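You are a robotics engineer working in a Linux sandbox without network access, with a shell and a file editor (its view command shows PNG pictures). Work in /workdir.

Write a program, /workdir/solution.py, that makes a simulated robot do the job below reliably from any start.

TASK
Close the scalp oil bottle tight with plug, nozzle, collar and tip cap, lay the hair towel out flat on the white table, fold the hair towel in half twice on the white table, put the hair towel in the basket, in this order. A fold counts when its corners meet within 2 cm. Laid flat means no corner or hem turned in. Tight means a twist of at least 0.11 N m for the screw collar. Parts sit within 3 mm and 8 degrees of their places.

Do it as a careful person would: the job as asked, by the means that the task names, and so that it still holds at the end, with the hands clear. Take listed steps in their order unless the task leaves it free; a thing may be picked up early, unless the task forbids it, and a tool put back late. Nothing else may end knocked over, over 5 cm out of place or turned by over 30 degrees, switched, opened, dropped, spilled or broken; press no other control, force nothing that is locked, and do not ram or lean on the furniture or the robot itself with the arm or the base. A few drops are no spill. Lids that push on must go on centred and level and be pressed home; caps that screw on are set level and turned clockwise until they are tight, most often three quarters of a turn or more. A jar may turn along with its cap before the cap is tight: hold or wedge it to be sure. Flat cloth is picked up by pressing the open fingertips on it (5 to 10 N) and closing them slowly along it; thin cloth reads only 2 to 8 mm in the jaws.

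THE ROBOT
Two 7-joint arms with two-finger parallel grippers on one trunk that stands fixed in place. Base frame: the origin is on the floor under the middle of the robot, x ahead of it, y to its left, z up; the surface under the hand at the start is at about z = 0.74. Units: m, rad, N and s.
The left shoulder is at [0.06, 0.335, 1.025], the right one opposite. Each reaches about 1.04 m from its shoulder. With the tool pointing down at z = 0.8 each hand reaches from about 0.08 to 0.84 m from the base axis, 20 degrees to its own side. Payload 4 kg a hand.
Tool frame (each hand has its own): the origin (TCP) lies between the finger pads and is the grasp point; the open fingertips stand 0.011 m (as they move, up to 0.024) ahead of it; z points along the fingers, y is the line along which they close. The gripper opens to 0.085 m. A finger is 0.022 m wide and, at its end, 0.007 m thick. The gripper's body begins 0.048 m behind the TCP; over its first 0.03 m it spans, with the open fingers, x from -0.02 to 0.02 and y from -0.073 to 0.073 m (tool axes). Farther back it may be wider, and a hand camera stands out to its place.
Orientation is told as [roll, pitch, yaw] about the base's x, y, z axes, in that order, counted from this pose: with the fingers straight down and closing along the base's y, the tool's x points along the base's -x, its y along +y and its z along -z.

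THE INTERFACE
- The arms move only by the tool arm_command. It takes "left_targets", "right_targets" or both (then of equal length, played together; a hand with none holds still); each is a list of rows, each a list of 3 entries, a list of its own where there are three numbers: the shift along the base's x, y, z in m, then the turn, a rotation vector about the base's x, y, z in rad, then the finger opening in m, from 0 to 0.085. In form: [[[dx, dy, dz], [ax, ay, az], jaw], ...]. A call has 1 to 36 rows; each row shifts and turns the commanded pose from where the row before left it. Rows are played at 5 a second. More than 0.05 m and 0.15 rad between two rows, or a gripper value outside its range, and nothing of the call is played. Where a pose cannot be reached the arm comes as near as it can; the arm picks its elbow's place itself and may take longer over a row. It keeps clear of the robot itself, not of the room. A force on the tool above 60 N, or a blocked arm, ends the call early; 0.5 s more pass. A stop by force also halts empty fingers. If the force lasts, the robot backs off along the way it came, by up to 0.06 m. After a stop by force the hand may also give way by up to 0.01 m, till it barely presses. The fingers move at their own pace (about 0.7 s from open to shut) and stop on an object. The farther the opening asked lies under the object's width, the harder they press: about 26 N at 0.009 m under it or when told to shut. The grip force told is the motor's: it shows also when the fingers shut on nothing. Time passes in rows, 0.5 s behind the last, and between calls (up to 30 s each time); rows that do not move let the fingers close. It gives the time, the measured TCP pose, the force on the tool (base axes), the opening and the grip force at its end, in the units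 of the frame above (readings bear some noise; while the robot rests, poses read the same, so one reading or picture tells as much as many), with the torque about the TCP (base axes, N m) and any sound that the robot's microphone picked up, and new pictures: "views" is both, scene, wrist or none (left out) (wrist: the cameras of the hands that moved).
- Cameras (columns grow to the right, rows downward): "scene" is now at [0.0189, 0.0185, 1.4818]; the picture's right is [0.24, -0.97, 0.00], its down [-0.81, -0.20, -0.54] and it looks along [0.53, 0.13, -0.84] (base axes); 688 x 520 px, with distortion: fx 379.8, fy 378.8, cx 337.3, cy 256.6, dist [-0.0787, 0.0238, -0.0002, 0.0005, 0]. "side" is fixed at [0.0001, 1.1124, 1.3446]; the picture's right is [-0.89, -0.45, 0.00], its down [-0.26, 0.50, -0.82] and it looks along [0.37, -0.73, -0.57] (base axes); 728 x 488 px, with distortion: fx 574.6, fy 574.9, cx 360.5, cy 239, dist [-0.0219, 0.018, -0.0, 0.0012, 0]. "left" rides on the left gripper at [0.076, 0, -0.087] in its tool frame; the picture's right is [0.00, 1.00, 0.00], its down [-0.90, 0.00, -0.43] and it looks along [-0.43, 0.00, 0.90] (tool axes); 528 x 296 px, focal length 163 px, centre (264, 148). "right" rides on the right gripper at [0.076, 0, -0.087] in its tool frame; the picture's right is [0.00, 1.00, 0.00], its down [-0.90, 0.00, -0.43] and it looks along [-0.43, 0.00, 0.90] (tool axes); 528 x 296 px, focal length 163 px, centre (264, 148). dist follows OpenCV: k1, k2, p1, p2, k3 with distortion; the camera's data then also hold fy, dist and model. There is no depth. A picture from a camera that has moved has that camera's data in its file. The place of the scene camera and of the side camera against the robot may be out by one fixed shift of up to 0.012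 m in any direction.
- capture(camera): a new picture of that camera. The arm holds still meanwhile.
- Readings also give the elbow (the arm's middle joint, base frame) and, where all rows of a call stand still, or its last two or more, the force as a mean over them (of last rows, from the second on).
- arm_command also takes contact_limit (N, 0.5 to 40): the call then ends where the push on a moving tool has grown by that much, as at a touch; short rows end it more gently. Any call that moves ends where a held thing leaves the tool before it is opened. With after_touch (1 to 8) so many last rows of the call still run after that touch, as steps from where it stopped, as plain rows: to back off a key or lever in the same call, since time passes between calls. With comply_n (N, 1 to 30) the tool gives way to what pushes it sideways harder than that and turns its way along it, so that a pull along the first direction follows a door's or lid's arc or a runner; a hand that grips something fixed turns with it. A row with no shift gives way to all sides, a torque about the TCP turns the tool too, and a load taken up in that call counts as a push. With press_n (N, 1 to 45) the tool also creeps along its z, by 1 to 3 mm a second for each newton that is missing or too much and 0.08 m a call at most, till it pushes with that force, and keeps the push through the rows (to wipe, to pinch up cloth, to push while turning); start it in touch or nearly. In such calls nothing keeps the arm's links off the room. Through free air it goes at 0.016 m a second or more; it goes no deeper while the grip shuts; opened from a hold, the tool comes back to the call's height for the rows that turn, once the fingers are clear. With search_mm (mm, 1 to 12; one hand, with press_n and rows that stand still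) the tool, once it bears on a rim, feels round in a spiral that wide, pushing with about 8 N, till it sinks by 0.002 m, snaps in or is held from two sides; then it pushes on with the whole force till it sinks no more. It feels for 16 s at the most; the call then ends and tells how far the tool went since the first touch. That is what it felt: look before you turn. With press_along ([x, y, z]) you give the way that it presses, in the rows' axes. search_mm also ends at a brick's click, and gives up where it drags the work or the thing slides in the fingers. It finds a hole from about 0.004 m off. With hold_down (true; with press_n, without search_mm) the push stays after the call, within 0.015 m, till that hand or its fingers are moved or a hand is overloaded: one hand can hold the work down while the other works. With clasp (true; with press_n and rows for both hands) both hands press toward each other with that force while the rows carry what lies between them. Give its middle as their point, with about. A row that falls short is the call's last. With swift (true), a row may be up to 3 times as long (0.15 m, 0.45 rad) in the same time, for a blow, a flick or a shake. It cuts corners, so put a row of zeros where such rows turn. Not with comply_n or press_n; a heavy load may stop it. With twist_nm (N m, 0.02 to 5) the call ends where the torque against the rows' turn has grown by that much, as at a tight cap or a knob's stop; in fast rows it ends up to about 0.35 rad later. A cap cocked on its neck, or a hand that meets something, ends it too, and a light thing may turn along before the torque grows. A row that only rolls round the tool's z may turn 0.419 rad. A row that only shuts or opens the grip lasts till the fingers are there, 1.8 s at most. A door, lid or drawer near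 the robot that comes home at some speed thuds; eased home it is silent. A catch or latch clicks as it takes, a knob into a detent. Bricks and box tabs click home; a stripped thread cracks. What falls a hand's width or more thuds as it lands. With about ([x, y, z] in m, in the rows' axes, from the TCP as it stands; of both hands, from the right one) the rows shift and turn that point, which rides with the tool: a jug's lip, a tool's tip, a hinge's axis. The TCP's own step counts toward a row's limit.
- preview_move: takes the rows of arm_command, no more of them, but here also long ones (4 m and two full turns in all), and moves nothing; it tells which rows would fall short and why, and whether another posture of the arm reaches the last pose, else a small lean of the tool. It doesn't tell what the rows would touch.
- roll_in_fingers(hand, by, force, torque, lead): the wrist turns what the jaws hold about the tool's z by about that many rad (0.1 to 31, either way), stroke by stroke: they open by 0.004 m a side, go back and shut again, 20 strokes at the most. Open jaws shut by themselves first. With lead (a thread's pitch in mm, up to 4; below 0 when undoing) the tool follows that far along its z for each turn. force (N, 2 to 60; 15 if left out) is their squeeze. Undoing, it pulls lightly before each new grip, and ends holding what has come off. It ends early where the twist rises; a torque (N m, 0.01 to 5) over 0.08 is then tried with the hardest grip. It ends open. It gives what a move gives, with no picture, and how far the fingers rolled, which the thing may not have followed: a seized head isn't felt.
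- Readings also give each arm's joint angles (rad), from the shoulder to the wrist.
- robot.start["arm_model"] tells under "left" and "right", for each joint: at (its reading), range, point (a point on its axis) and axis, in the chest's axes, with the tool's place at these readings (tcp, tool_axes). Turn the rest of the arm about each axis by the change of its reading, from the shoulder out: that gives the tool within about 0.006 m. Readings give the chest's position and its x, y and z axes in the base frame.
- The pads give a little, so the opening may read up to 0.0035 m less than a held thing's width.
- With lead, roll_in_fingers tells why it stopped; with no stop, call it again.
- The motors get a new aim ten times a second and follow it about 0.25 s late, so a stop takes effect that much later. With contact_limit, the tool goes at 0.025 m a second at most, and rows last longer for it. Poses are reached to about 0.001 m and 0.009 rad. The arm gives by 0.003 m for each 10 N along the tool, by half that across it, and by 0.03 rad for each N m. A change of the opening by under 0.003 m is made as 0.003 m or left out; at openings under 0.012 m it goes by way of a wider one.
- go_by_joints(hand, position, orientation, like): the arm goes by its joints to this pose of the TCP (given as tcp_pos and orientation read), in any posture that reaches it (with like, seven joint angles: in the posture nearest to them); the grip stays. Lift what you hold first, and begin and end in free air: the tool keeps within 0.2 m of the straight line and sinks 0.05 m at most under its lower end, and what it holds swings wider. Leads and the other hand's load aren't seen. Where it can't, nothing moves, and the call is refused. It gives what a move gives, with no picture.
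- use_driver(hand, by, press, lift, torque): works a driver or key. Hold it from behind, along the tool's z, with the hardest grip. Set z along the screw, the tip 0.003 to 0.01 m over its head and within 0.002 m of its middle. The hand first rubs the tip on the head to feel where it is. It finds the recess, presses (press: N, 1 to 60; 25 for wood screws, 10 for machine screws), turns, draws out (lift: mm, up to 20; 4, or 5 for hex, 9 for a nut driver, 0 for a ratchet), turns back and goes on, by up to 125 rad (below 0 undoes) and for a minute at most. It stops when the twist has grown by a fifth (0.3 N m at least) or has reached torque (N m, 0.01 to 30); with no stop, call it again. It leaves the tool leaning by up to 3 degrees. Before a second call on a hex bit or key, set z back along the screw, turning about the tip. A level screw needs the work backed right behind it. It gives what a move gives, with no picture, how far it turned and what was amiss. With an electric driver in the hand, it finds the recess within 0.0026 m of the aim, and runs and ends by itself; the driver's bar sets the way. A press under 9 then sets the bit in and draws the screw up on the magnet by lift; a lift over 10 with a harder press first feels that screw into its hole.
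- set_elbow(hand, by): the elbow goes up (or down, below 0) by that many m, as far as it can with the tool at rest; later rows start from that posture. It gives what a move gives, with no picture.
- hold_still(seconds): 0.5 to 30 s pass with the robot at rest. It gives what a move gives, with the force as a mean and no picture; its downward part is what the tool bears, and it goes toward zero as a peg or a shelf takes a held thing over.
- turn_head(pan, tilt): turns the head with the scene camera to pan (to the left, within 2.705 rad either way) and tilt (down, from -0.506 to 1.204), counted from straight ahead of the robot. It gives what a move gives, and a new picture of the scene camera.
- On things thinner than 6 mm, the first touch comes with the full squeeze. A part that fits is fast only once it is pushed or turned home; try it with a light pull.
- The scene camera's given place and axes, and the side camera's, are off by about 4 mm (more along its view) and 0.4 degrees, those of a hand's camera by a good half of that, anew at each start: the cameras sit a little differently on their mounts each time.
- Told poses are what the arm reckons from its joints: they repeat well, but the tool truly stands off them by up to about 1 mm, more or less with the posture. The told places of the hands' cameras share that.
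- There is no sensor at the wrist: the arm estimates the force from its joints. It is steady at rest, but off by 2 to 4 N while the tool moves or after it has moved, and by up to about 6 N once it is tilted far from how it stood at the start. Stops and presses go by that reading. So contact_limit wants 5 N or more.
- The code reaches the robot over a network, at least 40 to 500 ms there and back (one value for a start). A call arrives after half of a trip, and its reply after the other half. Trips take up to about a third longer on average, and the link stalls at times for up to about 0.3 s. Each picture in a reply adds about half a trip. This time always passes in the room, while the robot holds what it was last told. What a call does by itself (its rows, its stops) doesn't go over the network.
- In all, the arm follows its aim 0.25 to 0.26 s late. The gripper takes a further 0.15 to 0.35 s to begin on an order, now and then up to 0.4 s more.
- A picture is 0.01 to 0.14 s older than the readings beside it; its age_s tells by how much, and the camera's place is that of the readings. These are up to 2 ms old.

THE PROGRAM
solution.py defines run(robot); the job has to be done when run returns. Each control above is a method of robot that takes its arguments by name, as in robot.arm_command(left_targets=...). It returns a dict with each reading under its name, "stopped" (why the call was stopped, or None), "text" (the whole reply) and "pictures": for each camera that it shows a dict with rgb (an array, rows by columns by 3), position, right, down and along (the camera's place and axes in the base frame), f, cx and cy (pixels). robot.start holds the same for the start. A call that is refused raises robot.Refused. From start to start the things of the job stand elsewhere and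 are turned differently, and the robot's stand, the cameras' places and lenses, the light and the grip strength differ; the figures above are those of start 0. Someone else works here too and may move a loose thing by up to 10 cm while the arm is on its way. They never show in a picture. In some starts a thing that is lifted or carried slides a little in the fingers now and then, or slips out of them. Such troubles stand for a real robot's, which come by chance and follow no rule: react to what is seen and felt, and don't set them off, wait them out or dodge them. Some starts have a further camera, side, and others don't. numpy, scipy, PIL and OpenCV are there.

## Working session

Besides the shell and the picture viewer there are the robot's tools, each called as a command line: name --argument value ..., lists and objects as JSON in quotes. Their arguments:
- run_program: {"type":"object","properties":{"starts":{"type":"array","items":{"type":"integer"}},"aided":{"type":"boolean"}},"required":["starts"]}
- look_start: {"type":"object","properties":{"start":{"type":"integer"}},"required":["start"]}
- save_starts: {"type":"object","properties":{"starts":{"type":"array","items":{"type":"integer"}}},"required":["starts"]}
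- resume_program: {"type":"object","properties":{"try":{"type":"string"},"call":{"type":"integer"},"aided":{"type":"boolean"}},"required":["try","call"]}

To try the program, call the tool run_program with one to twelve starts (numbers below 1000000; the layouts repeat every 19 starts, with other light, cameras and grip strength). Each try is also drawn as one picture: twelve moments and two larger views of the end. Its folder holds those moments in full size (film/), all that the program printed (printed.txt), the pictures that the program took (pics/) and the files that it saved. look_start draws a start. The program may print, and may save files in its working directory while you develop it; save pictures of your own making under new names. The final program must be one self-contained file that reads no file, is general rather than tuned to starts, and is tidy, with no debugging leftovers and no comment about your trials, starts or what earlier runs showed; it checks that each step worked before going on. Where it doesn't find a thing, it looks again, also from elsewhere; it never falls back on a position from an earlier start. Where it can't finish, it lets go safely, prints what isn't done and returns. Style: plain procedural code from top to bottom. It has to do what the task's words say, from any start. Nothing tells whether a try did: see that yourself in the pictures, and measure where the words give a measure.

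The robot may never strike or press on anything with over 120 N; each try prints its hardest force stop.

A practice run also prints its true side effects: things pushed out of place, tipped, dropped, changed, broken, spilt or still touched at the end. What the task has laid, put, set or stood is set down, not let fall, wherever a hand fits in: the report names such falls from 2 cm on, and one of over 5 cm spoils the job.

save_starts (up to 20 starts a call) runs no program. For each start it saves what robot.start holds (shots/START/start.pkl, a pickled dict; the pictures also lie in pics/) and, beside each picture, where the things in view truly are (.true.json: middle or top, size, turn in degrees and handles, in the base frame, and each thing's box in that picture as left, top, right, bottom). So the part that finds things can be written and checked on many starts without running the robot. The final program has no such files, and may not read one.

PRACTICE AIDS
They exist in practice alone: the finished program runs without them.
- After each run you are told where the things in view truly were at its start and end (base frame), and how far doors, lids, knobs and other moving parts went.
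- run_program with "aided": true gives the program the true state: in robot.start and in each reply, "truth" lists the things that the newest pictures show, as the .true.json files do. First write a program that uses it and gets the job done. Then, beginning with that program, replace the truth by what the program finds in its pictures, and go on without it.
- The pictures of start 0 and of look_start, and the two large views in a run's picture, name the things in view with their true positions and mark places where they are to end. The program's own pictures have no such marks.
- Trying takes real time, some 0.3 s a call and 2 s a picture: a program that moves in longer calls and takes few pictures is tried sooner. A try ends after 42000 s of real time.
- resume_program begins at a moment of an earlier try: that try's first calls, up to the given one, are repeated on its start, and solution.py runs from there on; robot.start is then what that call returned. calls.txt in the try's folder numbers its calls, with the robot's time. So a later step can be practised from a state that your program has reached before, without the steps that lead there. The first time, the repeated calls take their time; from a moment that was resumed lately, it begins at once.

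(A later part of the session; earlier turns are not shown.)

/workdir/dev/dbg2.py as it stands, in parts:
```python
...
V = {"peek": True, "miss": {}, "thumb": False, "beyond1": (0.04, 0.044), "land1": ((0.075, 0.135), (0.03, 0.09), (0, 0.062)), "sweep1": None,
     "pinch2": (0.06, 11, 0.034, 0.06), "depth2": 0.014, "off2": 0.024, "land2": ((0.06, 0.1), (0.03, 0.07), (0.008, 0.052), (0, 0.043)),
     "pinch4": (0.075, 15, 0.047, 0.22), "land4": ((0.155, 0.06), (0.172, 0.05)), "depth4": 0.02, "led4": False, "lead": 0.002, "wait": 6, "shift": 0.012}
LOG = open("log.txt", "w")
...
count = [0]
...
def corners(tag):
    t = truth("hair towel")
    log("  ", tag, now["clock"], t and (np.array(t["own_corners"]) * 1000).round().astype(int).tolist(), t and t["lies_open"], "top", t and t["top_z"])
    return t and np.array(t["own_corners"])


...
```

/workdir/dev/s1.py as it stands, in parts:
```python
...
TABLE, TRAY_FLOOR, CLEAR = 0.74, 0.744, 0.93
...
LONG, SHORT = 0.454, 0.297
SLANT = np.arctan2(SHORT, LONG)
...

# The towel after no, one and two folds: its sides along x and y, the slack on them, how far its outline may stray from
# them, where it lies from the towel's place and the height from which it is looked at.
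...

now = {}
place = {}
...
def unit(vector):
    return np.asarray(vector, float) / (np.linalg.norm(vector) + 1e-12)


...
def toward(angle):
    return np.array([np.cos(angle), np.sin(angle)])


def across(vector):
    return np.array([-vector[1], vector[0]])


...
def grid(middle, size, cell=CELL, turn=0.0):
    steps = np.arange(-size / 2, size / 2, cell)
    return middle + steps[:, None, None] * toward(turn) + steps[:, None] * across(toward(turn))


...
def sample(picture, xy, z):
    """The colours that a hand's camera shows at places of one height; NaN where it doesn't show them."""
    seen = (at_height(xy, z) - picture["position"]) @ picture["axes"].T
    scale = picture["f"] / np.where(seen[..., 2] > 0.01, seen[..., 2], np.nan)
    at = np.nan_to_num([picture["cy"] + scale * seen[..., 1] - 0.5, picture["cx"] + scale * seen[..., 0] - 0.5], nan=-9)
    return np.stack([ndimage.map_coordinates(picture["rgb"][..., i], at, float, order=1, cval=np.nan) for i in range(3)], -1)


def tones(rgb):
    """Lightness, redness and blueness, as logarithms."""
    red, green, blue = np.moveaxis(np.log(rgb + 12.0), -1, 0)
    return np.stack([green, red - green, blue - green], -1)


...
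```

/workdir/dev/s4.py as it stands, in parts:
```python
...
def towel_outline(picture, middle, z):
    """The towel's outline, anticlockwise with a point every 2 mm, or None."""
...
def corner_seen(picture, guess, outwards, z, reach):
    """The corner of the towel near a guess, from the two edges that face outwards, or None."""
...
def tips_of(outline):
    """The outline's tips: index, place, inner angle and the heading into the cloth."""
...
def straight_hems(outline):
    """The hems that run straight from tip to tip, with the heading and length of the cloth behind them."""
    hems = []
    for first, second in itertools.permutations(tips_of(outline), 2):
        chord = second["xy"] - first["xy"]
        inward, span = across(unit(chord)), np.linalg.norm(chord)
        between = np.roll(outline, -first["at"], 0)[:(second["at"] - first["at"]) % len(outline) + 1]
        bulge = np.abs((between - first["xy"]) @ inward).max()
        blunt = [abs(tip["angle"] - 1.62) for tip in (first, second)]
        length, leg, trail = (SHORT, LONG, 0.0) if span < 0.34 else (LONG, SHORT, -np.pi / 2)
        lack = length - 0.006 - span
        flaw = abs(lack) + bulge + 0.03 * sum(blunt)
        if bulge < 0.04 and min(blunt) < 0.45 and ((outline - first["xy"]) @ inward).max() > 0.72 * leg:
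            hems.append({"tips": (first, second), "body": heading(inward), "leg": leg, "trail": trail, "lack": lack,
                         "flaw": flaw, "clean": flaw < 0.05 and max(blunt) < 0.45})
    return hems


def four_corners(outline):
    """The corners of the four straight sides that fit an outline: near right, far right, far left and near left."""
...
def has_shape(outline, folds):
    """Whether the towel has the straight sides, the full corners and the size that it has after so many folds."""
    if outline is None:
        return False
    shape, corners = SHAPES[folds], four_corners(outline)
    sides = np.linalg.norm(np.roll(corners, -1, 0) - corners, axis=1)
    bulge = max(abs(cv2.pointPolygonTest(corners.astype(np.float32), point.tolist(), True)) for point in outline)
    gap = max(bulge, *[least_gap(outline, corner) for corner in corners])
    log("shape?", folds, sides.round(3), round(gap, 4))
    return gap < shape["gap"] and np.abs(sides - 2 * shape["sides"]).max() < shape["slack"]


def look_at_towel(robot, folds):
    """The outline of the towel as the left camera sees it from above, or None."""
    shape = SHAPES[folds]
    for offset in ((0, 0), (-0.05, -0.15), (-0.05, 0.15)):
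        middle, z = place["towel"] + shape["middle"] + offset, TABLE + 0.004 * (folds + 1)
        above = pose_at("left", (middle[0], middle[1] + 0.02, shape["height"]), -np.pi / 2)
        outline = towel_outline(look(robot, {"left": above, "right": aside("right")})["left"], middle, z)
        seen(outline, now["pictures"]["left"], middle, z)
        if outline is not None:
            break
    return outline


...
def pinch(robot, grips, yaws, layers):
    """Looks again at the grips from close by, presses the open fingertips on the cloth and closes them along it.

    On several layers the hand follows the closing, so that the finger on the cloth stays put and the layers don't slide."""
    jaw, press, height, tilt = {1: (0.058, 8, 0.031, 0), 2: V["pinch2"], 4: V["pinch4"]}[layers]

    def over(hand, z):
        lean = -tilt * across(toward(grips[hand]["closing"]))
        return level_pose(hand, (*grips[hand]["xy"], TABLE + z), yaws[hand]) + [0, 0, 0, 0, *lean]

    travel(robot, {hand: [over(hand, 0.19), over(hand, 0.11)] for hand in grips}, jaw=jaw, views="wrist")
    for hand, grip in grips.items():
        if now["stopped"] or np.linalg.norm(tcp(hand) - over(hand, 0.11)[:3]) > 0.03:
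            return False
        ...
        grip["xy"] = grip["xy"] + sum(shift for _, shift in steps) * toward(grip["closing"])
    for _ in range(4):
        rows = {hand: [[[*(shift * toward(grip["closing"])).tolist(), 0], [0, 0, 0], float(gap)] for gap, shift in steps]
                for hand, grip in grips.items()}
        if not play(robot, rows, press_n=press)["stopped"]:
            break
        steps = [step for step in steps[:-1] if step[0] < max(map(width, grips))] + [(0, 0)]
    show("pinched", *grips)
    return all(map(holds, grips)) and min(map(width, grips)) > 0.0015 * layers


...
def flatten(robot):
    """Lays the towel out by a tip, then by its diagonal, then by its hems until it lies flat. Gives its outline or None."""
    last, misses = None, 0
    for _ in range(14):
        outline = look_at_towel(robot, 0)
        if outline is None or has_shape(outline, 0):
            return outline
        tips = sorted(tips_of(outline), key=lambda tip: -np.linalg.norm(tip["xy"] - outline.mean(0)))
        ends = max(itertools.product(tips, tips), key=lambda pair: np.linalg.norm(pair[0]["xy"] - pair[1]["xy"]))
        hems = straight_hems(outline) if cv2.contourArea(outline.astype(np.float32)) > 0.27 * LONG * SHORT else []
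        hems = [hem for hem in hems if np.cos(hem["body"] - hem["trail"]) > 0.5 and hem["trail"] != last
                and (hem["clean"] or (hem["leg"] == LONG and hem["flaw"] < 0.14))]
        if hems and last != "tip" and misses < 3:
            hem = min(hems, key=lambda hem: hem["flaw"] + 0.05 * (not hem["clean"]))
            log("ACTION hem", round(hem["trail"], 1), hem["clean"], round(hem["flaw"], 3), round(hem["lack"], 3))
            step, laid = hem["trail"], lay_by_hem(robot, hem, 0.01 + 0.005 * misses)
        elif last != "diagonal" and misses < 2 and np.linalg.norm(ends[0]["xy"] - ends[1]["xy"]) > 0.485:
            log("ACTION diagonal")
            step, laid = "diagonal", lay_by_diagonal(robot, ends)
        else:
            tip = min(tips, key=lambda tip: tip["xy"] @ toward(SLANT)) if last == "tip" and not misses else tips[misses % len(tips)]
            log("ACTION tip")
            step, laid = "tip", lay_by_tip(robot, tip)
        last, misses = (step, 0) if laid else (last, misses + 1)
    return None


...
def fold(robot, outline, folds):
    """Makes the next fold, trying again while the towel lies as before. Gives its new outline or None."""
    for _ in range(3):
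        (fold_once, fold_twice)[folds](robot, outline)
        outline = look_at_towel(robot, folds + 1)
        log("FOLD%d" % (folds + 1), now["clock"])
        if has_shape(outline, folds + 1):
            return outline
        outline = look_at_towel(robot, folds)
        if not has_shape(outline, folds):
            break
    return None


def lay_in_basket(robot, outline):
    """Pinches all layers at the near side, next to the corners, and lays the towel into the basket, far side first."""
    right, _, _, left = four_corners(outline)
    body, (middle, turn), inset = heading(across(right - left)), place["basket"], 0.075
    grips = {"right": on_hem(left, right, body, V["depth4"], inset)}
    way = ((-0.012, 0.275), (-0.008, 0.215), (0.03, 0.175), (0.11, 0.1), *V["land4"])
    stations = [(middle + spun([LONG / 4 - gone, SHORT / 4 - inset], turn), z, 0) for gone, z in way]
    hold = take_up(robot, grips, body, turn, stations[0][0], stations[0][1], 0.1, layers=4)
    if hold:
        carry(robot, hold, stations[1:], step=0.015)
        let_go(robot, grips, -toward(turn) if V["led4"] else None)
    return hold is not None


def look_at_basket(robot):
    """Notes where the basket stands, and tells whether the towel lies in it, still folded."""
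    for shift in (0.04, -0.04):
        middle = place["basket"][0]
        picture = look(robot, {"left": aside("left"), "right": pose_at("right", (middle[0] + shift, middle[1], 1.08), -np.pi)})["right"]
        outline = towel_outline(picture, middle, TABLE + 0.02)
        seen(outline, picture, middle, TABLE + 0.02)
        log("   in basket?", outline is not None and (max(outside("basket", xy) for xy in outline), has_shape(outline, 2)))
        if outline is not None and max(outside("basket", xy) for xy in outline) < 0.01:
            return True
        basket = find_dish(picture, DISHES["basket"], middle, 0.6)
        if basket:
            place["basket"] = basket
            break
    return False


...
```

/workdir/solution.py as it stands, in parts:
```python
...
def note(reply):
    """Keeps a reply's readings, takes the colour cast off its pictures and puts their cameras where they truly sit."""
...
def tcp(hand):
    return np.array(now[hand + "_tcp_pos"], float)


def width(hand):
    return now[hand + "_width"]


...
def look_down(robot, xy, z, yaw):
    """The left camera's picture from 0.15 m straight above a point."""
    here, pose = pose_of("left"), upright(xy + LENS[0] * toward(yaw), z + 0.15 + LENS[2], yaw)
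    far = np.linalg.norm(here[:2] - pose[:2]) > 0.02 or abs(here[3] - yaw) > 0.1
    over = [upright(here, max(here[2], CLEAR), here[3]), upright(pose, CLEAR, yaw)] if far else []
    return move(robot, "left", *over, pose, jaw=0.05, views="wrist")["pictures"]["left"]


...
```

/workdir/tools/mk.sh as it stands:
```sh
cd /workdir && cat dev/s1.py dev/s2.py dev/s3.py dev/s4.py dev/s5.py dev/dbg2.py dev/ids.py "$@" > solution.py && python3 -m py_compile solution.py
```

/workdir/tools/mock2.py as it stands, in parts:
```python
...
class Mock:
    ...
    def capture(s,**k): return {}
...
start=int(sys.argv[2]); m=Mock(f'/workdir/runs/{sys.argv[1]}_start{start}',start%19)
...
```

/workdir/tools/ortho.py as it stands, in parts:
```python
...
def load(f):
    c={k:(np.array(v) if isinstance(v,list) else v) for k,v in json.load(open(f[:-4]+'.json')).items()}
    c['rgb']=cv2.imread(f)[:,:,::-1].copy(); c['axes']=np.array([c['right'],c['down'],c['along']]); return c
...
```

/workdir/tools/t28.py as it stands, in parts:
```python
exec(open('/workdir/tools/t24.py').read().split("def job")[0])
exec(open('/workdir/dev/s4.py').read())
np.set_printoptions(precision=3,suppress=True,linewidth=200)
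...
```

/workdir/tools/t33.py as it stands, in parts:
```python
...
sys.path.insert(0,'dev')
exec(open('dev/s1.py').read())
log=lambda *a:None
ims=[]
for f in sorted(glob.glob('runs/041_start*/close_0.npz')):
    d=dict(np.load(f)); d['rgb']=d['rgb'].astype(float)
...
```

View /workdir/v/a.png

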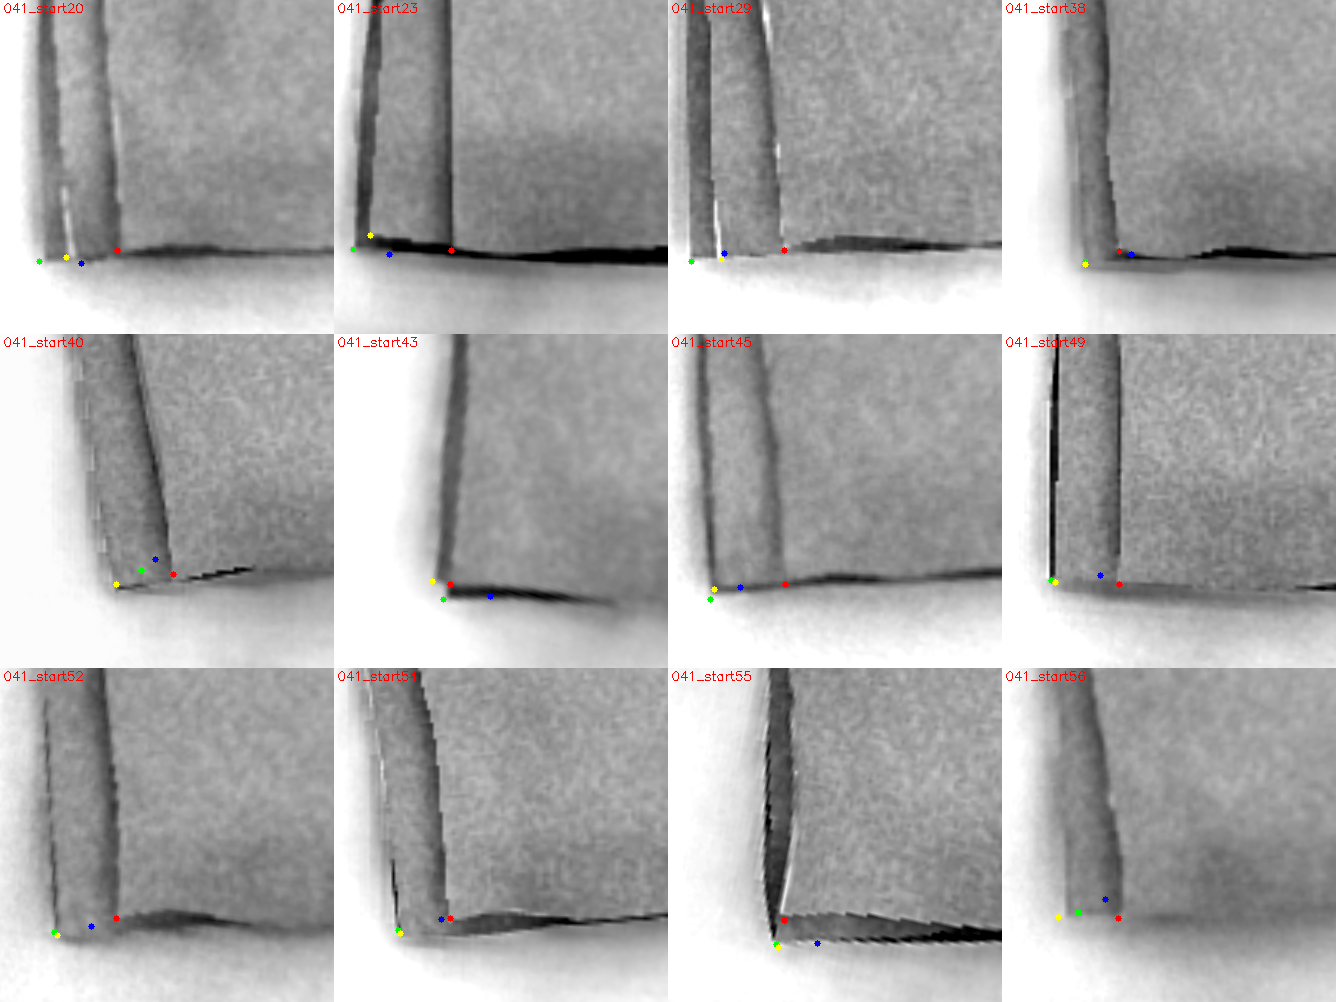

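```bash
cd /workdir; python3 tools/t32.py 052 | grep -E "^     [A-E] w" | sort -k2 | cut -c1-170 | awk '{print}' | head -50; for r in 036 040 041; do for d in runs/${r}_start*; do n=$(sed -n '1,/^BOTTLE/p' $d/log.txt | grep -E "left the tool|SOUND.*(thud|fell)" | cut -c1-90 | tr '\n' '|'); [ -n "$n" ] && echo "$d $n"; done; done
```

```text
     C w12.0 z[-29,-31,14,38] land w10.4 z[-23,-23,5,24] -> x[-17,-18,-19] y[16,4,-11] z[3,3,12,16] =27   dx[-4,-6,-5] dy[4,-2,-3]
     C w12.9 z[-25,-12,-1,4] land w12.0 z[-37,-6,-4,2] -> x[-74,-74,-75] y[10,12,-14] z[7,7,13,19] =76   dx[-57,-56,-56] dy[8,7,7]
     B w13.0 z[-28,-20,0,13] land w12.2 z[-25,-13,5,17] -> x[-8,0,-2] y[6,32,19] z[3,6,4,16] =32   dx[-2,1,-1] dy[2,6,1] 
     B w13.2 z[-29,-21,-9,-10] land w11.5 z[-38,-21,-7,-10] -> x[-17,-20,-20] y[-1,7,-13] z[3,3,23,35] =24   dx[-2,0,0] dy[-15,1,2]
     A w13.6 z[-23,-20,16,37] land w12.7 z[-23,-8,19,38] -> x[-13,-9,-10] y[8,9,-6] z[3,6,16,22] =15   dx[-7,-10,-6] dy[-3,-3,-3] 
     C w14.0 z[-16,-14,2,36] land w13.6 z[-16,-6,10,33] -> x[-12,-11,-11] y[11,9,-6] z[7,9,20,25] =17   dx[2,4,6] dy[2,2,2]
     B w14.0 z[-18,-6,7,36] land w13.6 z[-22,-2,10,35] -> x[-14,-15,-17] y[9,7,-8] z[3,5,15,21] =19   dx[-1,-6,-7] dy[1,-2,-2] 
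     B w14.0 z[-27,1,12,19] land w12.4 z[-33,-7,11,15] -> x[-22,-23,-23] y[9,6,-11] z[3,3,9,16] =25   dx[1,0,1] dy[0,0,-3] 
     B w14.3 z[-21,-17,-4,29] land w13.2 z[-20,-11,8,38] -> x[1,2,3] y[22,15,-1] z[3,7,15,20] =23   dx[6,8,7] dy[8,6,2] 
     B w14.3 z[-26,-29,-18,1] land w12.7 z[-29,-31,-16,4] -> x[-16,-17,-17] y[18,17,4] z[7,7,13,19] =24   dx[-1,-1,-2] dy[-1,3,0]
     A w14.3 z[-29,-23,20,39] land w13.5 z[-24,-14,19,39] -> x[-15,-16,-15] y[19,14,4] z[3,3,14,19] =24   dx[2,0,1] dy[2,-4,-6] 
     E w14.4 z[-23,-10,3,4] land w13.7 z[-22,-6,6,2] -> x[-16,-16,-23] y[9,7,-12] z[3,4,12,21] =26   dx[-10,-13,-18] dy[6,2,0] 
     D w14.4 z[-25,-8,9,31] land w13.6 z[-23,-2,11,32] -> x[-4,-2,-2] y[6,9,-3] z[3,10,16,23] =12   dx[-2,-3,-5] dy[-1,-1,-5] 
     E w14.4 z[-31,-19,-17,31]
     B w14.7 z[-19,-7,-1,11] land w12.9 z[-32,-7,-1,6] -> x[-17,-18,-19] y[2,5,-21] z[3,4,10,16] =28   dx[-1,0,1] dy[1,2,1] 
     A w14.7 z[-27,-6,5,35] land w14.1 z[-32,-5,1,33] -> x[-5,-6,-4] y[14,9,-3] z[3,8,16,21] =17   dx[-7,-9,-13] dy[0,2,-4] 
     B w14.8 z[-12,6,14,33] land w14.0 z[-15,10,18,38] -> x[-8,-10,-9] y[10,6,-10] z[7,14,20,24] =20   dx[-7,-9,-9] dy[-3,-4,-5]
     A w14.8 z[-20,-8,13,14] land w12.3 z[-24,-6,9,11] -> x[-20,-18,-22] y[12,3,-13] z[3,3,13,16] =26   dx[-7,-10,-5] dy[-1,-3,-3] 
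     D w14.8 z[-25,-13,8,27] land w13.7 z[-25,-8,12,27] -> x[-3,1,0] y[5,26,12] z[3,9,8,19] =26   dx[4,3,6] dy[3,-1,1] 
     D w14.8 z[-27,-17,10,39] land w13.7 z[-25,-15,22,28] -> x[2,0,2] y[15,10,-3] z[3,8,14,23] =18   dx[12,8,10] dy[7,3,3] 
     A w14.9 z[-25,-8,1,9] land w12.4 z[-28,-8,8,8] -> x[-15,-20,-20] y[14,6,-15] z[3,5,12,20] =29   dx[1,-4,3] dy[5,-1,-3] 
     A w15.2 z[-18,0,7,10] land w12.9 z[-28,1,5,7] -> x[-16,-18,-20] y[1,3,-22] z[3,5,10,16] =30   dx[-3,-5,-2] dy[0,-2,-2] 
     A w15.2 z[-22,-21,-5,14] land w13.6 z[-41,-12,9,10] -> x[-23,-23,-24] y[9,6,-8] z[3,3,9,15] =25   dx[-8,-7,-10] dy[-4,-4,-7] 
     D w15.6 z[-12,-7,19,27] land w12.7 z[-12,-5,25,26] -> x[4,7,9] y[18,18,10] z[3,4,10,18] =19   dx[9,9,8] dy[8,7,8] 
     B w15.6 z[-24,-26,-6,-4] land w13.3 z[-33,-30,-9,-2] -> x[-13,-12,-14] y[12,6,-8] z[3,3,12,15] =20   dx[7,6,8] dy[0,3,5] 
     E w15.6 z[-9,0,12,12] land w14.0 z[-14,5,10,9] -> x[-13,-13,-18] y[1,5,-20] z[3,8,14,19] =27   dx[-8,-12,-13] dy[-3,-6,-8] 
     A w16.0 z[-18,-5,4,19] land w14.0 z[-25,0,11,33] -> x[-1,-1,0] y[13,10,-5] z[3,10,15,20] =18   dx[-2,-2,1] dy[-1,-1,1] 
     E w16.0 z[-19,-8,3,29] land w13.2 z[-28,-1,8,28] -> x[-15,-16,-14] y[13,10,-1] z[3,7,14,19] =20   dx[-11,-14,-12] dy[7,1,2] 
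     E w16.1 z[-23,-18,12,32] land w13.5 z[-25,-6,28,37] -> x[-17,-16,-16] y[17,18,10] z[3,3,11,18] =24   dx[-21,-23,-25] dy[-1,0,0] 
     C w16.1 z[-23,-5,20,37] land w14.0 z[-22,-2,20,33] -> x[-5,-2,1] y[10,11,2] z[3,9,15,21] =11   dx[-2,-2,-4] dy[-1,-1,-5] 
     C w16.1 z[-26,-3,14,33] land w14.3 z[-29,2,18,26] -> x[-5,-3,-3] y[16,9,-9] z[3,7,15,20] =25   dx[-6,-5,-6] dy[-6,-6,-8] 
     D w16.1 z[-29,-21,8,37] land w12.0 z[-29,-21,7,34] -> x[-6,-3,-5] y[3,5,-12] z[3,9,18,29] =17   dx[-2,-2,-4] dy[-5,-2,-3] 
     E w16.4 z[-17,0,5,41]
     E w16.5 z[-22,-21,5,36] land w13.6 z[-25,-12,9,36] -> x[-7,-7,-11] y[24,15,-6] z[7,10,18,23] =30   dx[3,-6,-11] dy[12,7,4]
     D w16.5 z[-30,-16,13,28] land w12.8 z[-33,-8,20,29] -> x[-10,-1,0] y[12,8,-10] z[3,9,17,21] =24   dx[-5,2,3] dy[-4,-1,-1] 
     A w16.7 z[-19,6,13,35] land w15.2 z[-23,3,10,23] -> x[28,13,12] y[22,18,-3] z[3,3,10,19] =36   dx[25,12,13] dy[12,3,1]
     E w16.8 z[-16,-9,8,11] land w13.7 z[-24,-4,11,12] -> x[-13,-8,-17] y[13,6,-10] z[3,6,16,19] =23   dx[-11,-9,-15] dy[1,1,-5] 
     E w16.8 z[-19,-7,0,39] land w15.1 z[-21,-10,-3,42] -> x[1,1,-1] y[14,11,-6] z[3,9,15,21] =20   dx[-1,1,-3] dy[-1,1,-3] 
     D w16.8 z[-25,-14,18,26] land w13.6 z[-23,-9,11,27] -> x[-5,-1,-5] y[4,11,-12] z[3,9,15,20] =23   dx[1,1,6] dy[1,0,2] 
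     C w17.1 z[-26,-14,13,25] land w14.3 z[-33,-27,14,25] -> x[-10,-8,-8] y[8,7,-6] z[3,8,15,22] =14   dx[-10,-11,-22] dy[-6,-1,-8] 
     C w17.3 z[-30,-9,7,26] land w15.8 z[-33,-8,3,28] -> x[-7,-2,-6] y[2,27,11] z[3,10,7,18] =27   dx[1,-2,-4] dy[-4,-5,-8] 
     E w17.6 z[-24,-24,4,44] land w16.4 z[-22,-19,7,50] -> x[-6,1,-4] y[11,12,-3] z[3,7,17,22] =16   dx[-6,-7,-8] dy[-2,-2,-2] 
     D w17.6 z[-29,-19,11,29] land w13.2 z[-32,-21,13,32] -> x[0,8,4] y[13,14,-1] z[3,8,18,23] =16   dx[-2,2,-3] dy[-2,1,-4] 
     E w17.7 z[-14,2,5,11] land w16.0 z[-15,0,7,12] -> x[3,1,-1] y[10,15,-4] z[3,9,15,22] =19   dx[5,6,4] dy[4,1,0] 
     D w18.3 z[-23,5,14,25] land w16.8 z[-16,1,12,16] -> x[4,5,5] y[10,14,-5] z[4,8,13,22] =19   dx[3,4,1] dy[-1,0,9] 
     D w18.4 z[-21,-9,8,28] land w14.4 z[-23,-8,6,30] -> x[-2,-5,-5] y[6,14,-4] z[3,9,15,23] =18   dx[-1,-6,-4] dy[0,2,2] 
     C w9.6 z[-27,-31,-2,33] land w8.8 z[-37,-35,7,35]
runs/040_start40 STOP 95.4 stopped in row 14 (left hand): the held thing left the tool; the commanded pose |SOUND 294.3 heard: thud|
runs/041_start49 STOP 258.2 stopped in row 8 (left hand): the held thing left the tool; the commanded pose |
```

```bash
cd /workdir; sed -n '1,/^BOTTLE/p' runs/040_start40/log.txt | grep -vE "round|dish" | cut -c1-170 | sed -n '8,75p'; cat runs/040_start40/printed.txt | tail -5
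```

```text
holding t 42.6 r 130 r [0.3223, 0.3878, 0.7877, -1.9199, 1.3962, -0.5117] F [3.6, -0.4, 5.0] w 0.04 39.5
measured top bottle 43.4 [0.3239 0.394 ] share 0.58 1.0 ('err', [-1.1, -0.0], 'z', 0.79)
measured plug 51.2 [0.3999 0.5477] share 0.84 None ('err', [-1.1, 0.7], 'z', 0.753)
gripped plug t 55.1 r 177 l [0.3997, 0.5477, 0.7805, -0.862, 0.0057, 0.001] F [-0.4, 0.1, -0.5] w 0.0112 41.0
peek brought plug 64.9 0.0108 [ 0.   1.5 -4. ] 0
STOP 67.1 stopped in row 4 (left hand): the force on the tool changed by as much as was asked; the commanded pose now lies on the row's line, as far along as the tool got
touch 11.9 t 67.1 r 243 l [0.3243, 0.3939, 0.8788, -5.0662, 0.0003, 0.0009] F [-1.5, -0.5, 1.7] w 0.0108 41.1 stopped in row 4 (left hand): the force on the tool changed 
light 11.4 t 68.3 r 249 l [0.3244, 0.3939, 0.8783, -5.0662, 0.0003, 0.0009] F [-2.2, -1.6, 7.7] w 0.0108 40.6
search 10.7 t 85.0 r 331 l [0.3242, 0.3938, 0.8776, -5.0652, -0.0036, -0.004] F [-0.7, -0.8, 7.1] w 0.0108 40.7 the left tool went since the first touch: [0.0, 0.0, -0.00
STOP 95.4 stopped in row 14 (left hand): the held thing left the tool; the commanded pose is now the measured one stopped in row 14 (left hand): the held thing left the t
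measured top bottle 108.4 [0.3239 0.3939] share 0.66 1.0 ('err', [-0.1, 0.9], 'z', 0.79)
measured plug 125.0 [0.4321 0.571 ] share 0.8 None ('err', [0.1, -0.0], 'z', 0.753)
gripped plug t 128.7 r 522 l [0.4321, 0.5711, 0.7801, -5.0562, 0.0031, -0.0032] F [-0.4, -0.3, 0.7] w 0.0115 40.8
peek brought plug 132.8 0.0115 [-0.7 -0.4  0.3] 1
STOP 135.3 stopped in row 6 (left hand): the force on the tool changed by as much as was asked; the commanded pose now lies on the row's line, as far along as the tool go
touch 7.4 t 135.3 r 554 l [0.3248, 0.3942, 0.8743, -5.0652, 0.0031, -0.0033] F [-1.5, 0.6, 0.9] w 0.0115 40.5 stopped in row 6 (left hand): the force on the tool changed 
light 6.5 t 136.4 r 559 l [0.3247, 0.3943, 0.8734, -5.0652, 0.0008, -0.0035] F [-2.2, -1.7, 9.1] w 0.0115 41.0
SOUND 138.6 heard: snap
pressed 0.2 t 138.6 r 569 l [0.325, 0.3939, 0.8671, -5.0652, 0.0059, -0.0043] F [-5.3, -2.2, 27.2] w 0.0115 40.8 heard: snap
SHORT 141.8 left [0.326, 0.394, 0.93, -5.063, 0.0, -0.0] [-0.002, 0.0, -0.009, 0.0, -0.003, -0.003] [-0.949, 0.157, -0.777, 2.201, 0.145, 0.833, 2.002]
measured top plug 143.1 [0.3242 0.394 ] share 0.76 1.0 ('err', [0.2, 0.0], 'z', 0.841)
measured nozzle 147.2 [0.3968 0.4902] share 0.8 None ('err', [-0.2, 1.2], 'z', 0.763)
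gripped nozzle t 151.5 r 624 l [0.3962, 0.4902, 0.772, -3.4572, 0.006, 0.0023] F [0.1, -0.5, -0.2] w 0.0166 41.0
peek brought nozzle 156.8 0.0166 [-0.5 -1.4 -0.1] 1
STOP 159.7 stopped in row 5 (left hand): the force on the tool changed by as much as was asked; the commanded pose now lies on the row's line, as far along as the tool go
touch 0.0 t 159.7 r 675 l [0.3241, 0.3938, 0.8697, -5.0652, 0.004, -0.0036] F [-0.1, -0.7, 0.4] w 0.0166 40.8 stopped in row 5 (left hand): the force on the tool changed 
light 0.0 t 160.8 r 684 l [0.3243, 0.3936, 0.8697, -5.0652, 0.004, -0.0036] F [-2.0, -0.7, 8.9] w 0.0166 40.4
measured top nozzle 165.1 [0.3236 0.3932] share 0.92 1.0 ('err', [-0.4, 0.2], 'z', 0.861)
measured collar 168.3 [0.3355 0.4957] share 0.61 None ('err', [0.5, 0.7], 'z', 0.753)
gripped collar t 172.0 r 743 l [0.3355, 0.4956, 0.7746, -3.8592, 0.0028, 0.0002] F [0.7, 0.5, -0.3] w 0.0295 40.9
peek brought collar 176.7 0.0295 [-0.1  0.1  0. ] 1
STOP 181.3 stopped in row 16 (left hand): the force on the tool changed by as much as was asked; the commanded pose now lies on the row's line, as far along as the tool g
touch 5.8 t 181.3 r 801 l [0.3245, 0.3935, 0.8663, -5.0632, 0.0054, 0.0002] F [0.7, -0.1, 0.9] w 0.0295 41.0 stopped in row 16 (left hand): the force on the tool changed 
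light 5.8 t 182.4 r 808 l [0.3245, 0.3934, 0.8663, -5.0632, 0.0073, -0.0005] F [-0.8, -0.5, 9.5] w 0.0295 41.3
STOP 252.0 the twist at the wrist rose to the torque asked for fingers rolled: 12.252 strokes: 7 stopped: the twist at the wrist rose to the torque asked for
rolled 0.7 t 252.0 r 1209 l [0.3239, 0.394, 0.8612, -4.1542, 0.0135, -0.0046] F [0.1, 0.2, -1.4] w 0.0443 0.2 fingers rolled: 12.252 strokes: 7 stopped: the twist at the 
measured top collar 256.7 [0.3239 0.3937] share 0.75 1.0 ('err', [-0.1, 0.7], 'z', 0.839)
measured cap 258.9 [0.3405 0.5513] share 0.91 None ('err', [-0.5, 0.3], 'z', 0.752)
gripped cap t 262.8 r 1269 l [0.3402, 0.551, 0.7756, -5.0562, -0.0034, 0.0055] F [0.1, 0.4, -1.0] w 0.013 40.9
peek brought cap 266.5 0.013 [ 0.2 -0.3 -0.7] 0
STOP 269.2 stopped in row 5 (left hand): the force on the tool changed by as much as was asked; the commanded pose now lies on the row's line, as far along as the tool go
touch 1.5 t 269.2 r 1321 l [0.3239, 0.3929, 0.9038, -5.0582, 0.0007, 0.0019] F [0.2, -0.1, 0.8] w 0.013 40.9 stopped in row 5 (left hand): the force on the tool changed b
light 1.0 t 270.3 r 1331 l [0.3245, 0.3929, 0.9033, -5.0582, 0.0026, 0.0012] F [-0.5, 0.3, 7.6] w 0.013 40.4
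SOUND 272.5 heard: snap
pressed -0.2 t 272.5 r 1351 l [0.325, 0.3927, 0.9021, -5.0582, 0.0035, 0.0009] F [-2.2, -0.2, 26.1] w 0.013 41.1 heard: snap
SHORT 275.3 left [0.325, 0.393, 0.93, -5.058, 0.0, -0.0] [-0.001, 0.0, -0.009, -0.002, -0.006, -0.002] [-1.356, 0.452, -1.45, 2.194, 0.548, 0.963, 1.503]
measured top cap 276.7 [0.324  0.3937] share 0.86 1.0 ('err', [-1.0, -0.3], 'z', 0.879)
measured closed bottle 283.8 [0.3243 0.3934] share 0.69 None ('err', [0.3, 0.4], 'z', 0.839)
gripped closed bottle t 288.5 r 1429 l [0.3251, 0.3932, 0.8516, -5.0602, 0.0044, 0.0005] F [-0.8, -1.2, 0.4] w 0.0295 40.6
peek carried closed bottle 292.9 0.0166 [-16.2 -43.2 -11.1] 40
SOUND 294.3 heard: thud
Not done: close the bottle, lay the towel out flat, fold it twice, put it in the basket.
```

```bash
cd /workdir; cat > tools/t34.py <<'E'
import sys,glob,numpy as np,cv2
exec(open('dev/s1.py').read()); exec(open('dev/s4.py').read())
log=lambda *a:None
import matplotlib; matplotlib.use('Agg'); import matplotlib.pyplot as plt
fig,ax=plt.subplots(6,4,figsize=(16,11))
for n,f in enumerate(sorted(glob.glob('runs/041_start*/close_0.npz'))):
    d=dict(np.load(f)); d['rgb']=d['rgb'].astype(float)
    c=d['corners']; top=c[c[:,2].argmax()]
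    outline=towel_outline(d,top[:2]+[.1,-.07],TABLE+.014)
    q=four_corners(outline); outw=(unit(q[3]-q[2]),unit(q[3]-q[0]))
    outw=(-across(-across(outw[0])*-1)*-1,outw[1])
    outw=(unit(q[3]-q[2]),-across(unit(q[3]-q[2])))
    corner=corner_seen(d,q[3],outw,TABLE+.014,0.02)
    for k,(out,other) in enumerate((outw[::-1],outw)):
        steps=np.arange(0,0.045,0.0005)
        side=np.linspace(0.008,0.02,13)+(0 if k==0 else (corner-top[:2])@outw[1])
        light=tones(sample(d,corner-steps[:,None,None]*out-side[:,None]*other,TABLE+0.02).mean(1))[:,0]
        rise=ndimage.gaussian_filter1d(light,2,order=1)*2
        a=ax[n//2,(n%2)*2+k]; a.plot(steps*1000,rise); a.set_ylim(-.05,.12); a.axvline((corner-top[:2])@out*1000,color='r'); a.set_title(f.split('/')[1]+' '+'yx'[k],fontsize=8); a.grid()
plt.tight_layout(); plt.savefig('v/a.png',dpi=80)
E
python3 tools/t34.py 2>&1 | tail -3
```

```text
    import matplotlib; matplotlib.use('Agg'); import matplotlib.pyplot as plt
    ^^^^^^^^^^^^^^^^^
ModuleNotFoundError: No module named 'matplotlib'
```

```bash
cd /workdir; cat > tools/t34.py <<'E'
import sys,glob,numpy as np,cv2
exec(open('dev/s1.py').read()); exec(open('dev/s4.py').read())
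log=lambda *a:None
for n,f in enumerate(sorted(glob.glob('runs/041_start*/close_0.npz'))):
    d=dict(np.load(f)); d['rgb']=d['rgb'].astype(float)
    c=d['corners']; top=c[c[:,2].argmax()]
    outline=towel_outline(d,top[:2]+[.1,-.07],TABLE+.014)
    q=four_corners(outline)
    outw=(unit(q[3]-q[2]),-across(unit(q[3]-q[2])))
    corner=corner_seen(d,q[3],outw,TABLE+.014,0.02)
    print(f.split('/')[1],'spread',round(1000*np.linalg.norm(c[:,None,:2]-c[:,:2],axis=2).max()), 'outer err',((corner@np.transpose(outw)-(c[:,:2]@np.transpose(outw)).max(0))*1000).round(1))
    for k,(out,other) in enumerate((outw[::-1],outw)):
        steps=np.arange(0,0.045,0.0005)
        side=np.linspace(0.008,0.02,13)+(0 if k==0 else (corner-top[:2])@outw[1])
        light=tones(sample(d,corner-steps[:,None,None]*out-side[:,None]*other,TABLE+0.02).mean(1))[:,0]
        rise=ndimage.gaussian_filter1d(light,2,order=1)*2
        pk=np.flatnonzero((rise==ndimage.maximum_filter1d(rise,7))&(rise>0.004))
        print('   ','yx'[k],'true %.1f'%((corner-top[:2])@out*1000),[(float(steps[i]*1000),int(rise[i]*1000)) for i in pk])
E
python3 tools/t34.py 2>&1 | tail -40
```

```text
041_start20 spread 24 outer err [-3.5 -0. ]
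    y true 23.0 [(6.500000000000001, 66), (23.5, 66)]
    x true 2.6 [(4.0, 102), (17.5, 6), (26.5, 8), (33.5, 11), (40.5, 8)]
041_start23 spread 29 outer err [-3.6  0.4]
    y true 29.3 [(4.0, 114), (12.0, 4), (29.0, 115)]
    x true 0.6 [(1.0, 129), (14.0, 7), (25.0, 5), (30.5, 11), (36.00000000000001, 16), (40.0, 7)]
041_start29 spread 28 outer err [-3.   1.2]
    y true 29.2 [(7.5, 105), (27.5, 72), (40.0, 9)]
    x true 2.0 [(5.5, 78), (18.000000000000004, 9), (29.500000000000004, 14), (35.0, 8), (40.5, 9)]
041_start38 spread 15 outer err [-0.9  1.3]
    y true 11.5 [(2.0, 9), (11.0, 86)]
    x true 3.7 [(2.0, 68), (13.5, 10), (25.500000000000004, 8), (31.0, 11), (36.5, 6)]
041_start40 spread 17 outer err [1.8 2.7]
    y true 2.7 [(3.0, 13), (19.5, 97), (31.5, 4), (40.5, 5)]
    x true 1.8 [(2.5, 10), (19.5, 9), (24.0, 10)]
041_start43 spread 19 outer err [-3.5 -2.1]
    y true 3.9 [(4.0, 68), (15.0, 9)]
    x true 3.5 [(3.0, 147), (16.5, 6), (41.0, 5)]
041_start45 spread 23 outer err [-4.4  1.2]
    y true 23.3 [(3.0, 85), (10.5, 4), (23.0, 58), (35.0, 4)]
    x true 1.1 [(4.0, 114), (16.0, 7), (26.5, 5), (32.5, 4), (39.5, 5)]
041_start49 spread 20 outer err [-0.4  1.2]
    y true 21.2 [(1.5, 161), (21.0, 96), (33.0, 4), (40.5, 7)]
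    x true 0.3 [(1.0, 51), (14.0, 7), (26.000000000000004, 9), (31.0, 12), (36.00000000000001, 8)]
041_start52 spread 20 outer err [-0.5 -0.3]
    y true 18.9 [(1.5, 65), (20.0, 71), (31.0, 4)]
    x true 4.8 [(6.500000000000001, 78), (18.5, 9), (24.5, 4), (29.500000000000004, 13), (42.0, 7)]
041_start54 spread 17 outer err [ 3.9 -0.9]
    y true 15.6 [(1.0, 74), (15.5, 87), (42.5, 10)]
    x true 6.9 [(6.500000000000001, 91), (20.0, 10), (27.5, 8), (30.0, 10), (35.50000000000001, 5), (41.5, 5)]
041_start55 spread 15 outer err [-3.2  3.6]
    y true 6.5 [(5.5, 141), (16.5, 4), (22.5, 9), (28.0, 5), (33.0, 12), (38.0, 7), (42.5, 5)]
    x true 7.8 [(9.5, 70), (13.5, 5), (22.0, 7), (30.5, 4)]
041_start56 spread 18 outer err [ 0.8 -4. ]
    y true 13.9 [(1.0, 4), (16.5, 70)]
    x true 0.8 [(1.5, 23), (13.5, 7), (22.0, 9), (39.5, 7)]
```

```bash
cd /workdir; python3 - <<'E'
import re
p='dev/s4.py'; s=open(p).read()
def rep(a,b):
    global s
    assert s.count(a)==1,(a,s.count(a))
    s=s.replace(a,b)
rep('''"flaw": flaw, "clean": flaw < 0.05 and max(blunt) < 0.45})''','''"flaw": flaw, "clean": flaw < (0.05 if leg == LONG else 0.075) and max(blunt) < 0.45})''')
rep('''    return gap < shape["gap"] and np.abs(sides - 2 * shape["sides"]).max() < shape["slack"]
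''','''    return gap < shape["gap"] and (np.abs(sides - shape["sides"]) < shape["slack"]).all()
''')
rep('''        ends = max(itertools.product(tips, tips), key=lambda pair: np.linalg.norm(pair[0]["xy"] - pair[1]["xy"]))
''','''        ends = max(itertools.product(tips, tips), key=lambda pair: np.linalg.norm(pair[0]["xy"] - pair[1]["xy"]))
        diagonal = ends[0]["xy"] - ends[1]["xy"]
''')
rep('''and misses < 2 and np.linalg.norm(ends[0]["xy"] - ends[1]["xy"]) > 0.485:''','''and misses < 2 and np.linalg.norm(diagonal) > 0.485 and abs(diagonal @ toward(SLANT)) > 0.4:''')
rep('''    jaw, press, height, tilt = {1: (0.058, 8, 0.031, 0), 2: V["pinch2"], 4: V["pinch4"]}[layers]
''','''    jaw, press, height, tilt, thinnest = {1: (0.058, 8, 0.031, 0, 0.0015), 2: (*V["pinch2"], 0.003), 4: (*V["pinch4"], 0.013)}[layers]
''')
rep('''min(map(width, grips)) > 0.0015 * layers''','''min(map(width, grips)) > thinnest''')
rep('''def look_at_towel(robot, folds):''','''def corners_meet(robot, outline):
    """Whether the top layer's corner, seen from close by as the innermost step from shade to light, lies on the outermost one."""
    _, _, far, near = four_corners(outline)
    outwards = (unit(near - far), -across(unit(near - far)))
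    picture = look_down(robot, near, TABLE + 0.03, -np.pi / 2)
    corner = corner_seen(picture, near, outwards, TABLE + 0.014, 0.02)
    if corner is None:
        return False
    steps, top = np.arange(0, 0.06, 0.0005), corner
    for out, other in (outwards[::-1], outwards):
        strip = top - steps[:, None, None] * out - np.linspace(0.008, 0.02, 13)[:, None] * other
        rise = ndimage.gaussian_filter1d(tones(sample(picture, strip, TABLE + 0.02).mean(1))[:, 0], 2, order=1)
        top = top - out * max(steps[(rise == ndimage.maximum_filter1d(rise, 7)) & (rise > 0.018)], default=0)
    corners("STAGGER %s" % ((corner - top) @ np.transpose(outwards) * 1000).round(1).tolist())
    return np.linalg.norm(top - corner) < V["meet"]


def look_at_towel(robot, folds):''')
rep('''        if has_shape(outline, folds + 1):
            return outline
''','''        if has_shape(outline, folds + 1):
            return outline if folds == 0 or corners_meet(robot, outline) else None
''')
rep('''        let_go(robot, grips, -toward(turn) if V["led4"] else None)''','''        let_go(robot, grips, -toward(turn))''')
rep('''and tells whether the towel lies in it, still folded."""''','''and tells whether the towel lies in it."""''')
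open(p,'w').write(s)
p='dev/s1.py'; s=open(p).read()
a=s.index('# The towel after no'); b=s.index('now = {}')
s=s[:a]+'''# The towel after no, one and two folds: its right, far, left and near side, the slack on them, how far its outline may
# stray from them, where it lies from the towel's place and the height from which it is looked at.
SHAPES = (dict(sides=[LONG, SHORT, LONG, SHORT], slack=0.012, gap=0.012, middle=(0, 0), height=1.12),
          dict(sides=[0.222, 0.299, 0.222, 0.308], slack=[0.01, 0.01, 0.01, 0.006], gap=0.016, middle=(-0.08, 0), height=1.02),
          dict(sides=[0.23, 0.155, 0.23, 0.155], slack=0.013, gap=0.016, middle=(-0.08, 0.07), height=0.98))

'''+s[b:]
open(p,'w').write(s)
p='dev/dbg2.py'; s=open(p).read()
rep('''"pinch4": (0.075, 15, 0.047, 0.22), "land4": ((0.155, 0.06), (0.172, 0.05)), "depth4": 0.02, "led4": False, "lead": 0.002, "wait": 6, "shift": 0.012}''','''"pinch4": (0.066, 15, 0.047, 0.24), "land4": ((0.155, 0.074), (0.165, 0.064)), "depth4": 0.014, "lead": 0.002, "wait": 9, "shift": 0.012, "meet": 0.0185}''')
open(p,'w').write(s)
E
cat > dev/ru.py <<'E'


_job, _pinch, _let_go, _meet, _tip = do_job, pinch, let_go, corners_meet, lay_by_tip


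def close_bottle(robot):
    return True


def glance(robot, tag):
    if V.get("late"):
        note(robot.capture(camera="right"))
        corners("%s %s tcp %s w %s" % (tag, V["late"], (tcp("right") * 1000).round().tolist(), width("right")))


def pinch(robot, grips, yaws, layers):
    V["late"] = {1: None, 2: "F2", 4: "D"}[layers]
    if layers == 2:
        V["pinch2"] = (0.06, 11, 0.034, (0.06, 0.11)[(V["k"] + V["round"]) % 2])
        log("TILT", V["pinch2"][3])
    out = _pinch(robot, grips, yaws, layers)
    glance(robot, "PINCHED")
    return out


def let_go(robot, hands, sweep=None):
    glance(robot, "LANDED")
    _let_go(robot, hands, sweep)
    glance(robot, "LEFT")


def corners_meet(robot, outline):
    good = _meet(robot, outline)
    V["round"] += 1
    log("MEET", good)
    if V["k"] // 2 % 2:
        V["first"] = four_corners(outline)[3]
        V["tips"] = tips_of(outline)
    return V["round"] > 1


def lay_by_tip(robot, tip):
    if "first" in V:
        first = V.pop("first")
        tip = min(V["tips"], key=lambda tip: np.linalg.norm(tip["xy"] - first))
    log("TIP", tip["xy"].round(3))
    return _tip(robot, tip)


def do_job(robot):
    V["k"] = k = int(robot.start["pictures"]["left"]["rgb"].sum()) % 4
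    V.update(cap=8400, round=0)
    log("START", k)
    try:
        return _job(robot)
    except TimeoutError:
        log("CAP")
        return 0
E
sh tools/mk.sh dev/ru.py; python3 tools/undef.py solution.py; cat tools/mock2.py | head -60
```

```text
shadow seen in misfit
shadow seen in sample
shadow param count in still
shadow count in play
shadow seen in hold_bottle
shadow count in tips_of
shadow corners in has_shape
unused {'run', 'known', 'start_id'}
longest 411 lines 1340
# dry run with recorded pictures: catches plain errors in the towel code
import sys,os,glob,pickle,json
os.makedirs('/tmp/mock',exist_ok=True); os.chdir('/tmp/mock')
exec(open('/workdir/solution.py').read())
sys.path.insert(0,'/workdir/tools'); from ortho import load
class Mock:
    class Refused(Exception): pass
    def __init__(s,d,start):
        s.start=pickle.load(open(f'/workdir/shots/{start}/start.pkl','rb'))
        s.r={k:v for k,v in s.start.items() if k!='pictures'}
        s.pics={h:[load(f) for f in sorted(glob.glob(d+'/pics/*_%s.png'%h))] for h in HANDS}; s.at={h:0 for h in HANDS}
    def arm_command(s,views=None,**k):
        for h in HANDS:
            rows=k.get(h+'_targets')
            if not rows: continue
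            p=np.array(s.r[h+'_tcp_pos'],float); R=Rotation.from_euler('xyz',s.r[h+'_orientation'])
            j=list(s.r[h+'_joint angles']); y0=pose_of(h)[3]-easy_yaw(h,p)
            for d,a,jaw in rows:
                json.dumps([d,a,jaw]); assert np.linalg.norm(d)<=.05 and np.linalg.norm(a)<=.15,(d,a)
                e=easy_yaw(h,p); p=p+d; R=Rotation.from_rotvec(a)*R; y0+=a[2]-(easy_yaw(h,p)-e)
            if abs(y0)>2.7: print("wrist",h,round(y0,2),s.r["clock"],p.round(2))
            j[6]=y0*(-1 if h=='left' else 1); j[1]=.4; j[2]=0
            s.r.update({h+'_tcp_pos':p.tolist(),h+'_orientation':R.as_euler('xyz').tolist(),h+'_width':max(jaw,.008),h+'_joint angles':j})
        s.r['clock']=round(s.r['clock']+.2*len(next(v for kk,v in k.items() if kk.endswith('targets')))+.8,1); s.r['stopped']=None; s.r['text']=''
        out=dict(s.r)
        if views=='wrist':
            out['pictures']={}
            for h in HANDS:
                if h+'_targets' not in k: continue
                ax=Rotation.from_euler('xyz',s.r[h+'_orientation']).as_matrix()@DOWN; c=s.r[h+'_tcp_pos']+ax@LENS
                cand=range(s.at[h],min(s.at[h]+4,len(s.pics[h]))); 
                i=min(cand,key=lambda i:np.linalg.norm(s.pics[h][i]['position']-c)+.004*(i-s.at[h]),default=len(s.pics[h])-1)
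                if np.linalg.norm(s.pics[h][i]['position']-c)<.05: s.at[h]=i+1
                out['pictures'][h]=s.pics[h][i]
        return out
    def set_elbow(s,**k): return dict(s.r)
    def capture(s,**k): return {}
    def go_by_joints(s,**k): raise s.Refused('mock')
start=int(sys.argv[2]); m=Mock(f'/workdir/runs/{sys.argv[1]}_start{start}',start%19)
T={t['name']:t for f in glob.glob(f'/workdir/shots/{start%19}/pics/*.true.json') for t in json.load(open(f))['things']}
def survey(robot):
    for hand in HANDS:
        picture = robot.start["pictures"][hand]
        whites[hand], mounts[hand] = table_colour(picture["rgb"]), mount_error(picture)
    note(robot.start); b=np.array(T['basket']['centre'][:2]); place.update(edge=b[0]-.19,basket=(b,0.),towel=b+[.06,.327]); return True
close_bottle=lambda r:True
run(m); print(m.r['clock'])
```

```bash
cd /workdir; python3 tools/mock2.py 052 57 2>&1 | tail -5; grep -E "ACTION|FOLD|FLAT|MEET|STAG|shape" /tmp/mock/log.txt | head -20 | cut -c1-150; cat > tools/t35.py <<'E'
import sys,glob,numpy as np,cv2
exec(open('dev/s1.py').read()); exec(open('dev/s4.py').read())
log=lambda *a:None
V={'meet':.0185}
corners=lambda t:print(t,end=' ')
for n,f in enumerate(sorted(glob.glob('runs/041_start*/close_0.npz'))):
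    d=dict(np.load(f)); d['rgb']=d['rgb'].astype(float)
    c=d['corners']; top=c[c[:,2].argmax()]
    outline=towel_outline(d,top[:2]+[.1,-.07],TABLE+.014)
    look_down=lambda *a:d
    print(corners_meet(None,outline),round(1000*np.linalg.norm(c[:,None,:2]-c[:,:2],axis=2).max()))
E
python3 tools/t35.py
```

```text
Not done: lay the towel out flat, fold it twice, put it in the basket.
792.6
shape? 0 [0.142 0.161 0.28  0.136] 0.0339
ACTION tip
shape? 0 [0.317 0.241 0.574 0.153] 0.058
ACTION diagonal
shape? 0 [0.562 0.174 0.182 0.277] 0.0807
ACTION hem 0.0 False 0.079 0.03
shape? 0 [0.388 0.295 0.464 0.269] 0.0333
ACTION hem -1.6 True 0.025 0.001
shape? 0 [0.449 0.292 0.444 0.289] 0.0095
FLAT 141.6
FOLD1 177.4
shape? 1 [0.224 0.297 0.218 0.309] 0.0068
FOLD2 208.4
shape? 2 [0.229 0.15  0.223 0.158] 0.0077
   STAGGER [-0.0, 15.0] 210.6 None None top None
MEET True
shape? 0 [0.234 0.153 0.237 0.16 ] 0.0118
ACTION tip
shape? 0 [0.234 0.153 0.237 0.16 ] 0.0118
ACTION tip
STAGGER [4.0, 23.5] False 24
STAGGER [1.0, 29.0] False 29
STAGGER [5.5, 27.5] False 28
STAGGER [2.0, 11.0] True 15
STAGGER [3.0, 19.5] False 17
STAGGER [3.0, 4.0] True 19
STAGGER [4.0, 23.0] False 23
STAGGER [1.0, 21.0] False 20
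STAGGER [6.5, 20.0] False 20
STAGGER [6.5, 15.5] True 17
STAGGER [9.5, 5.5] True 15
STAGGER [-0.0, 16.5] True 18
```

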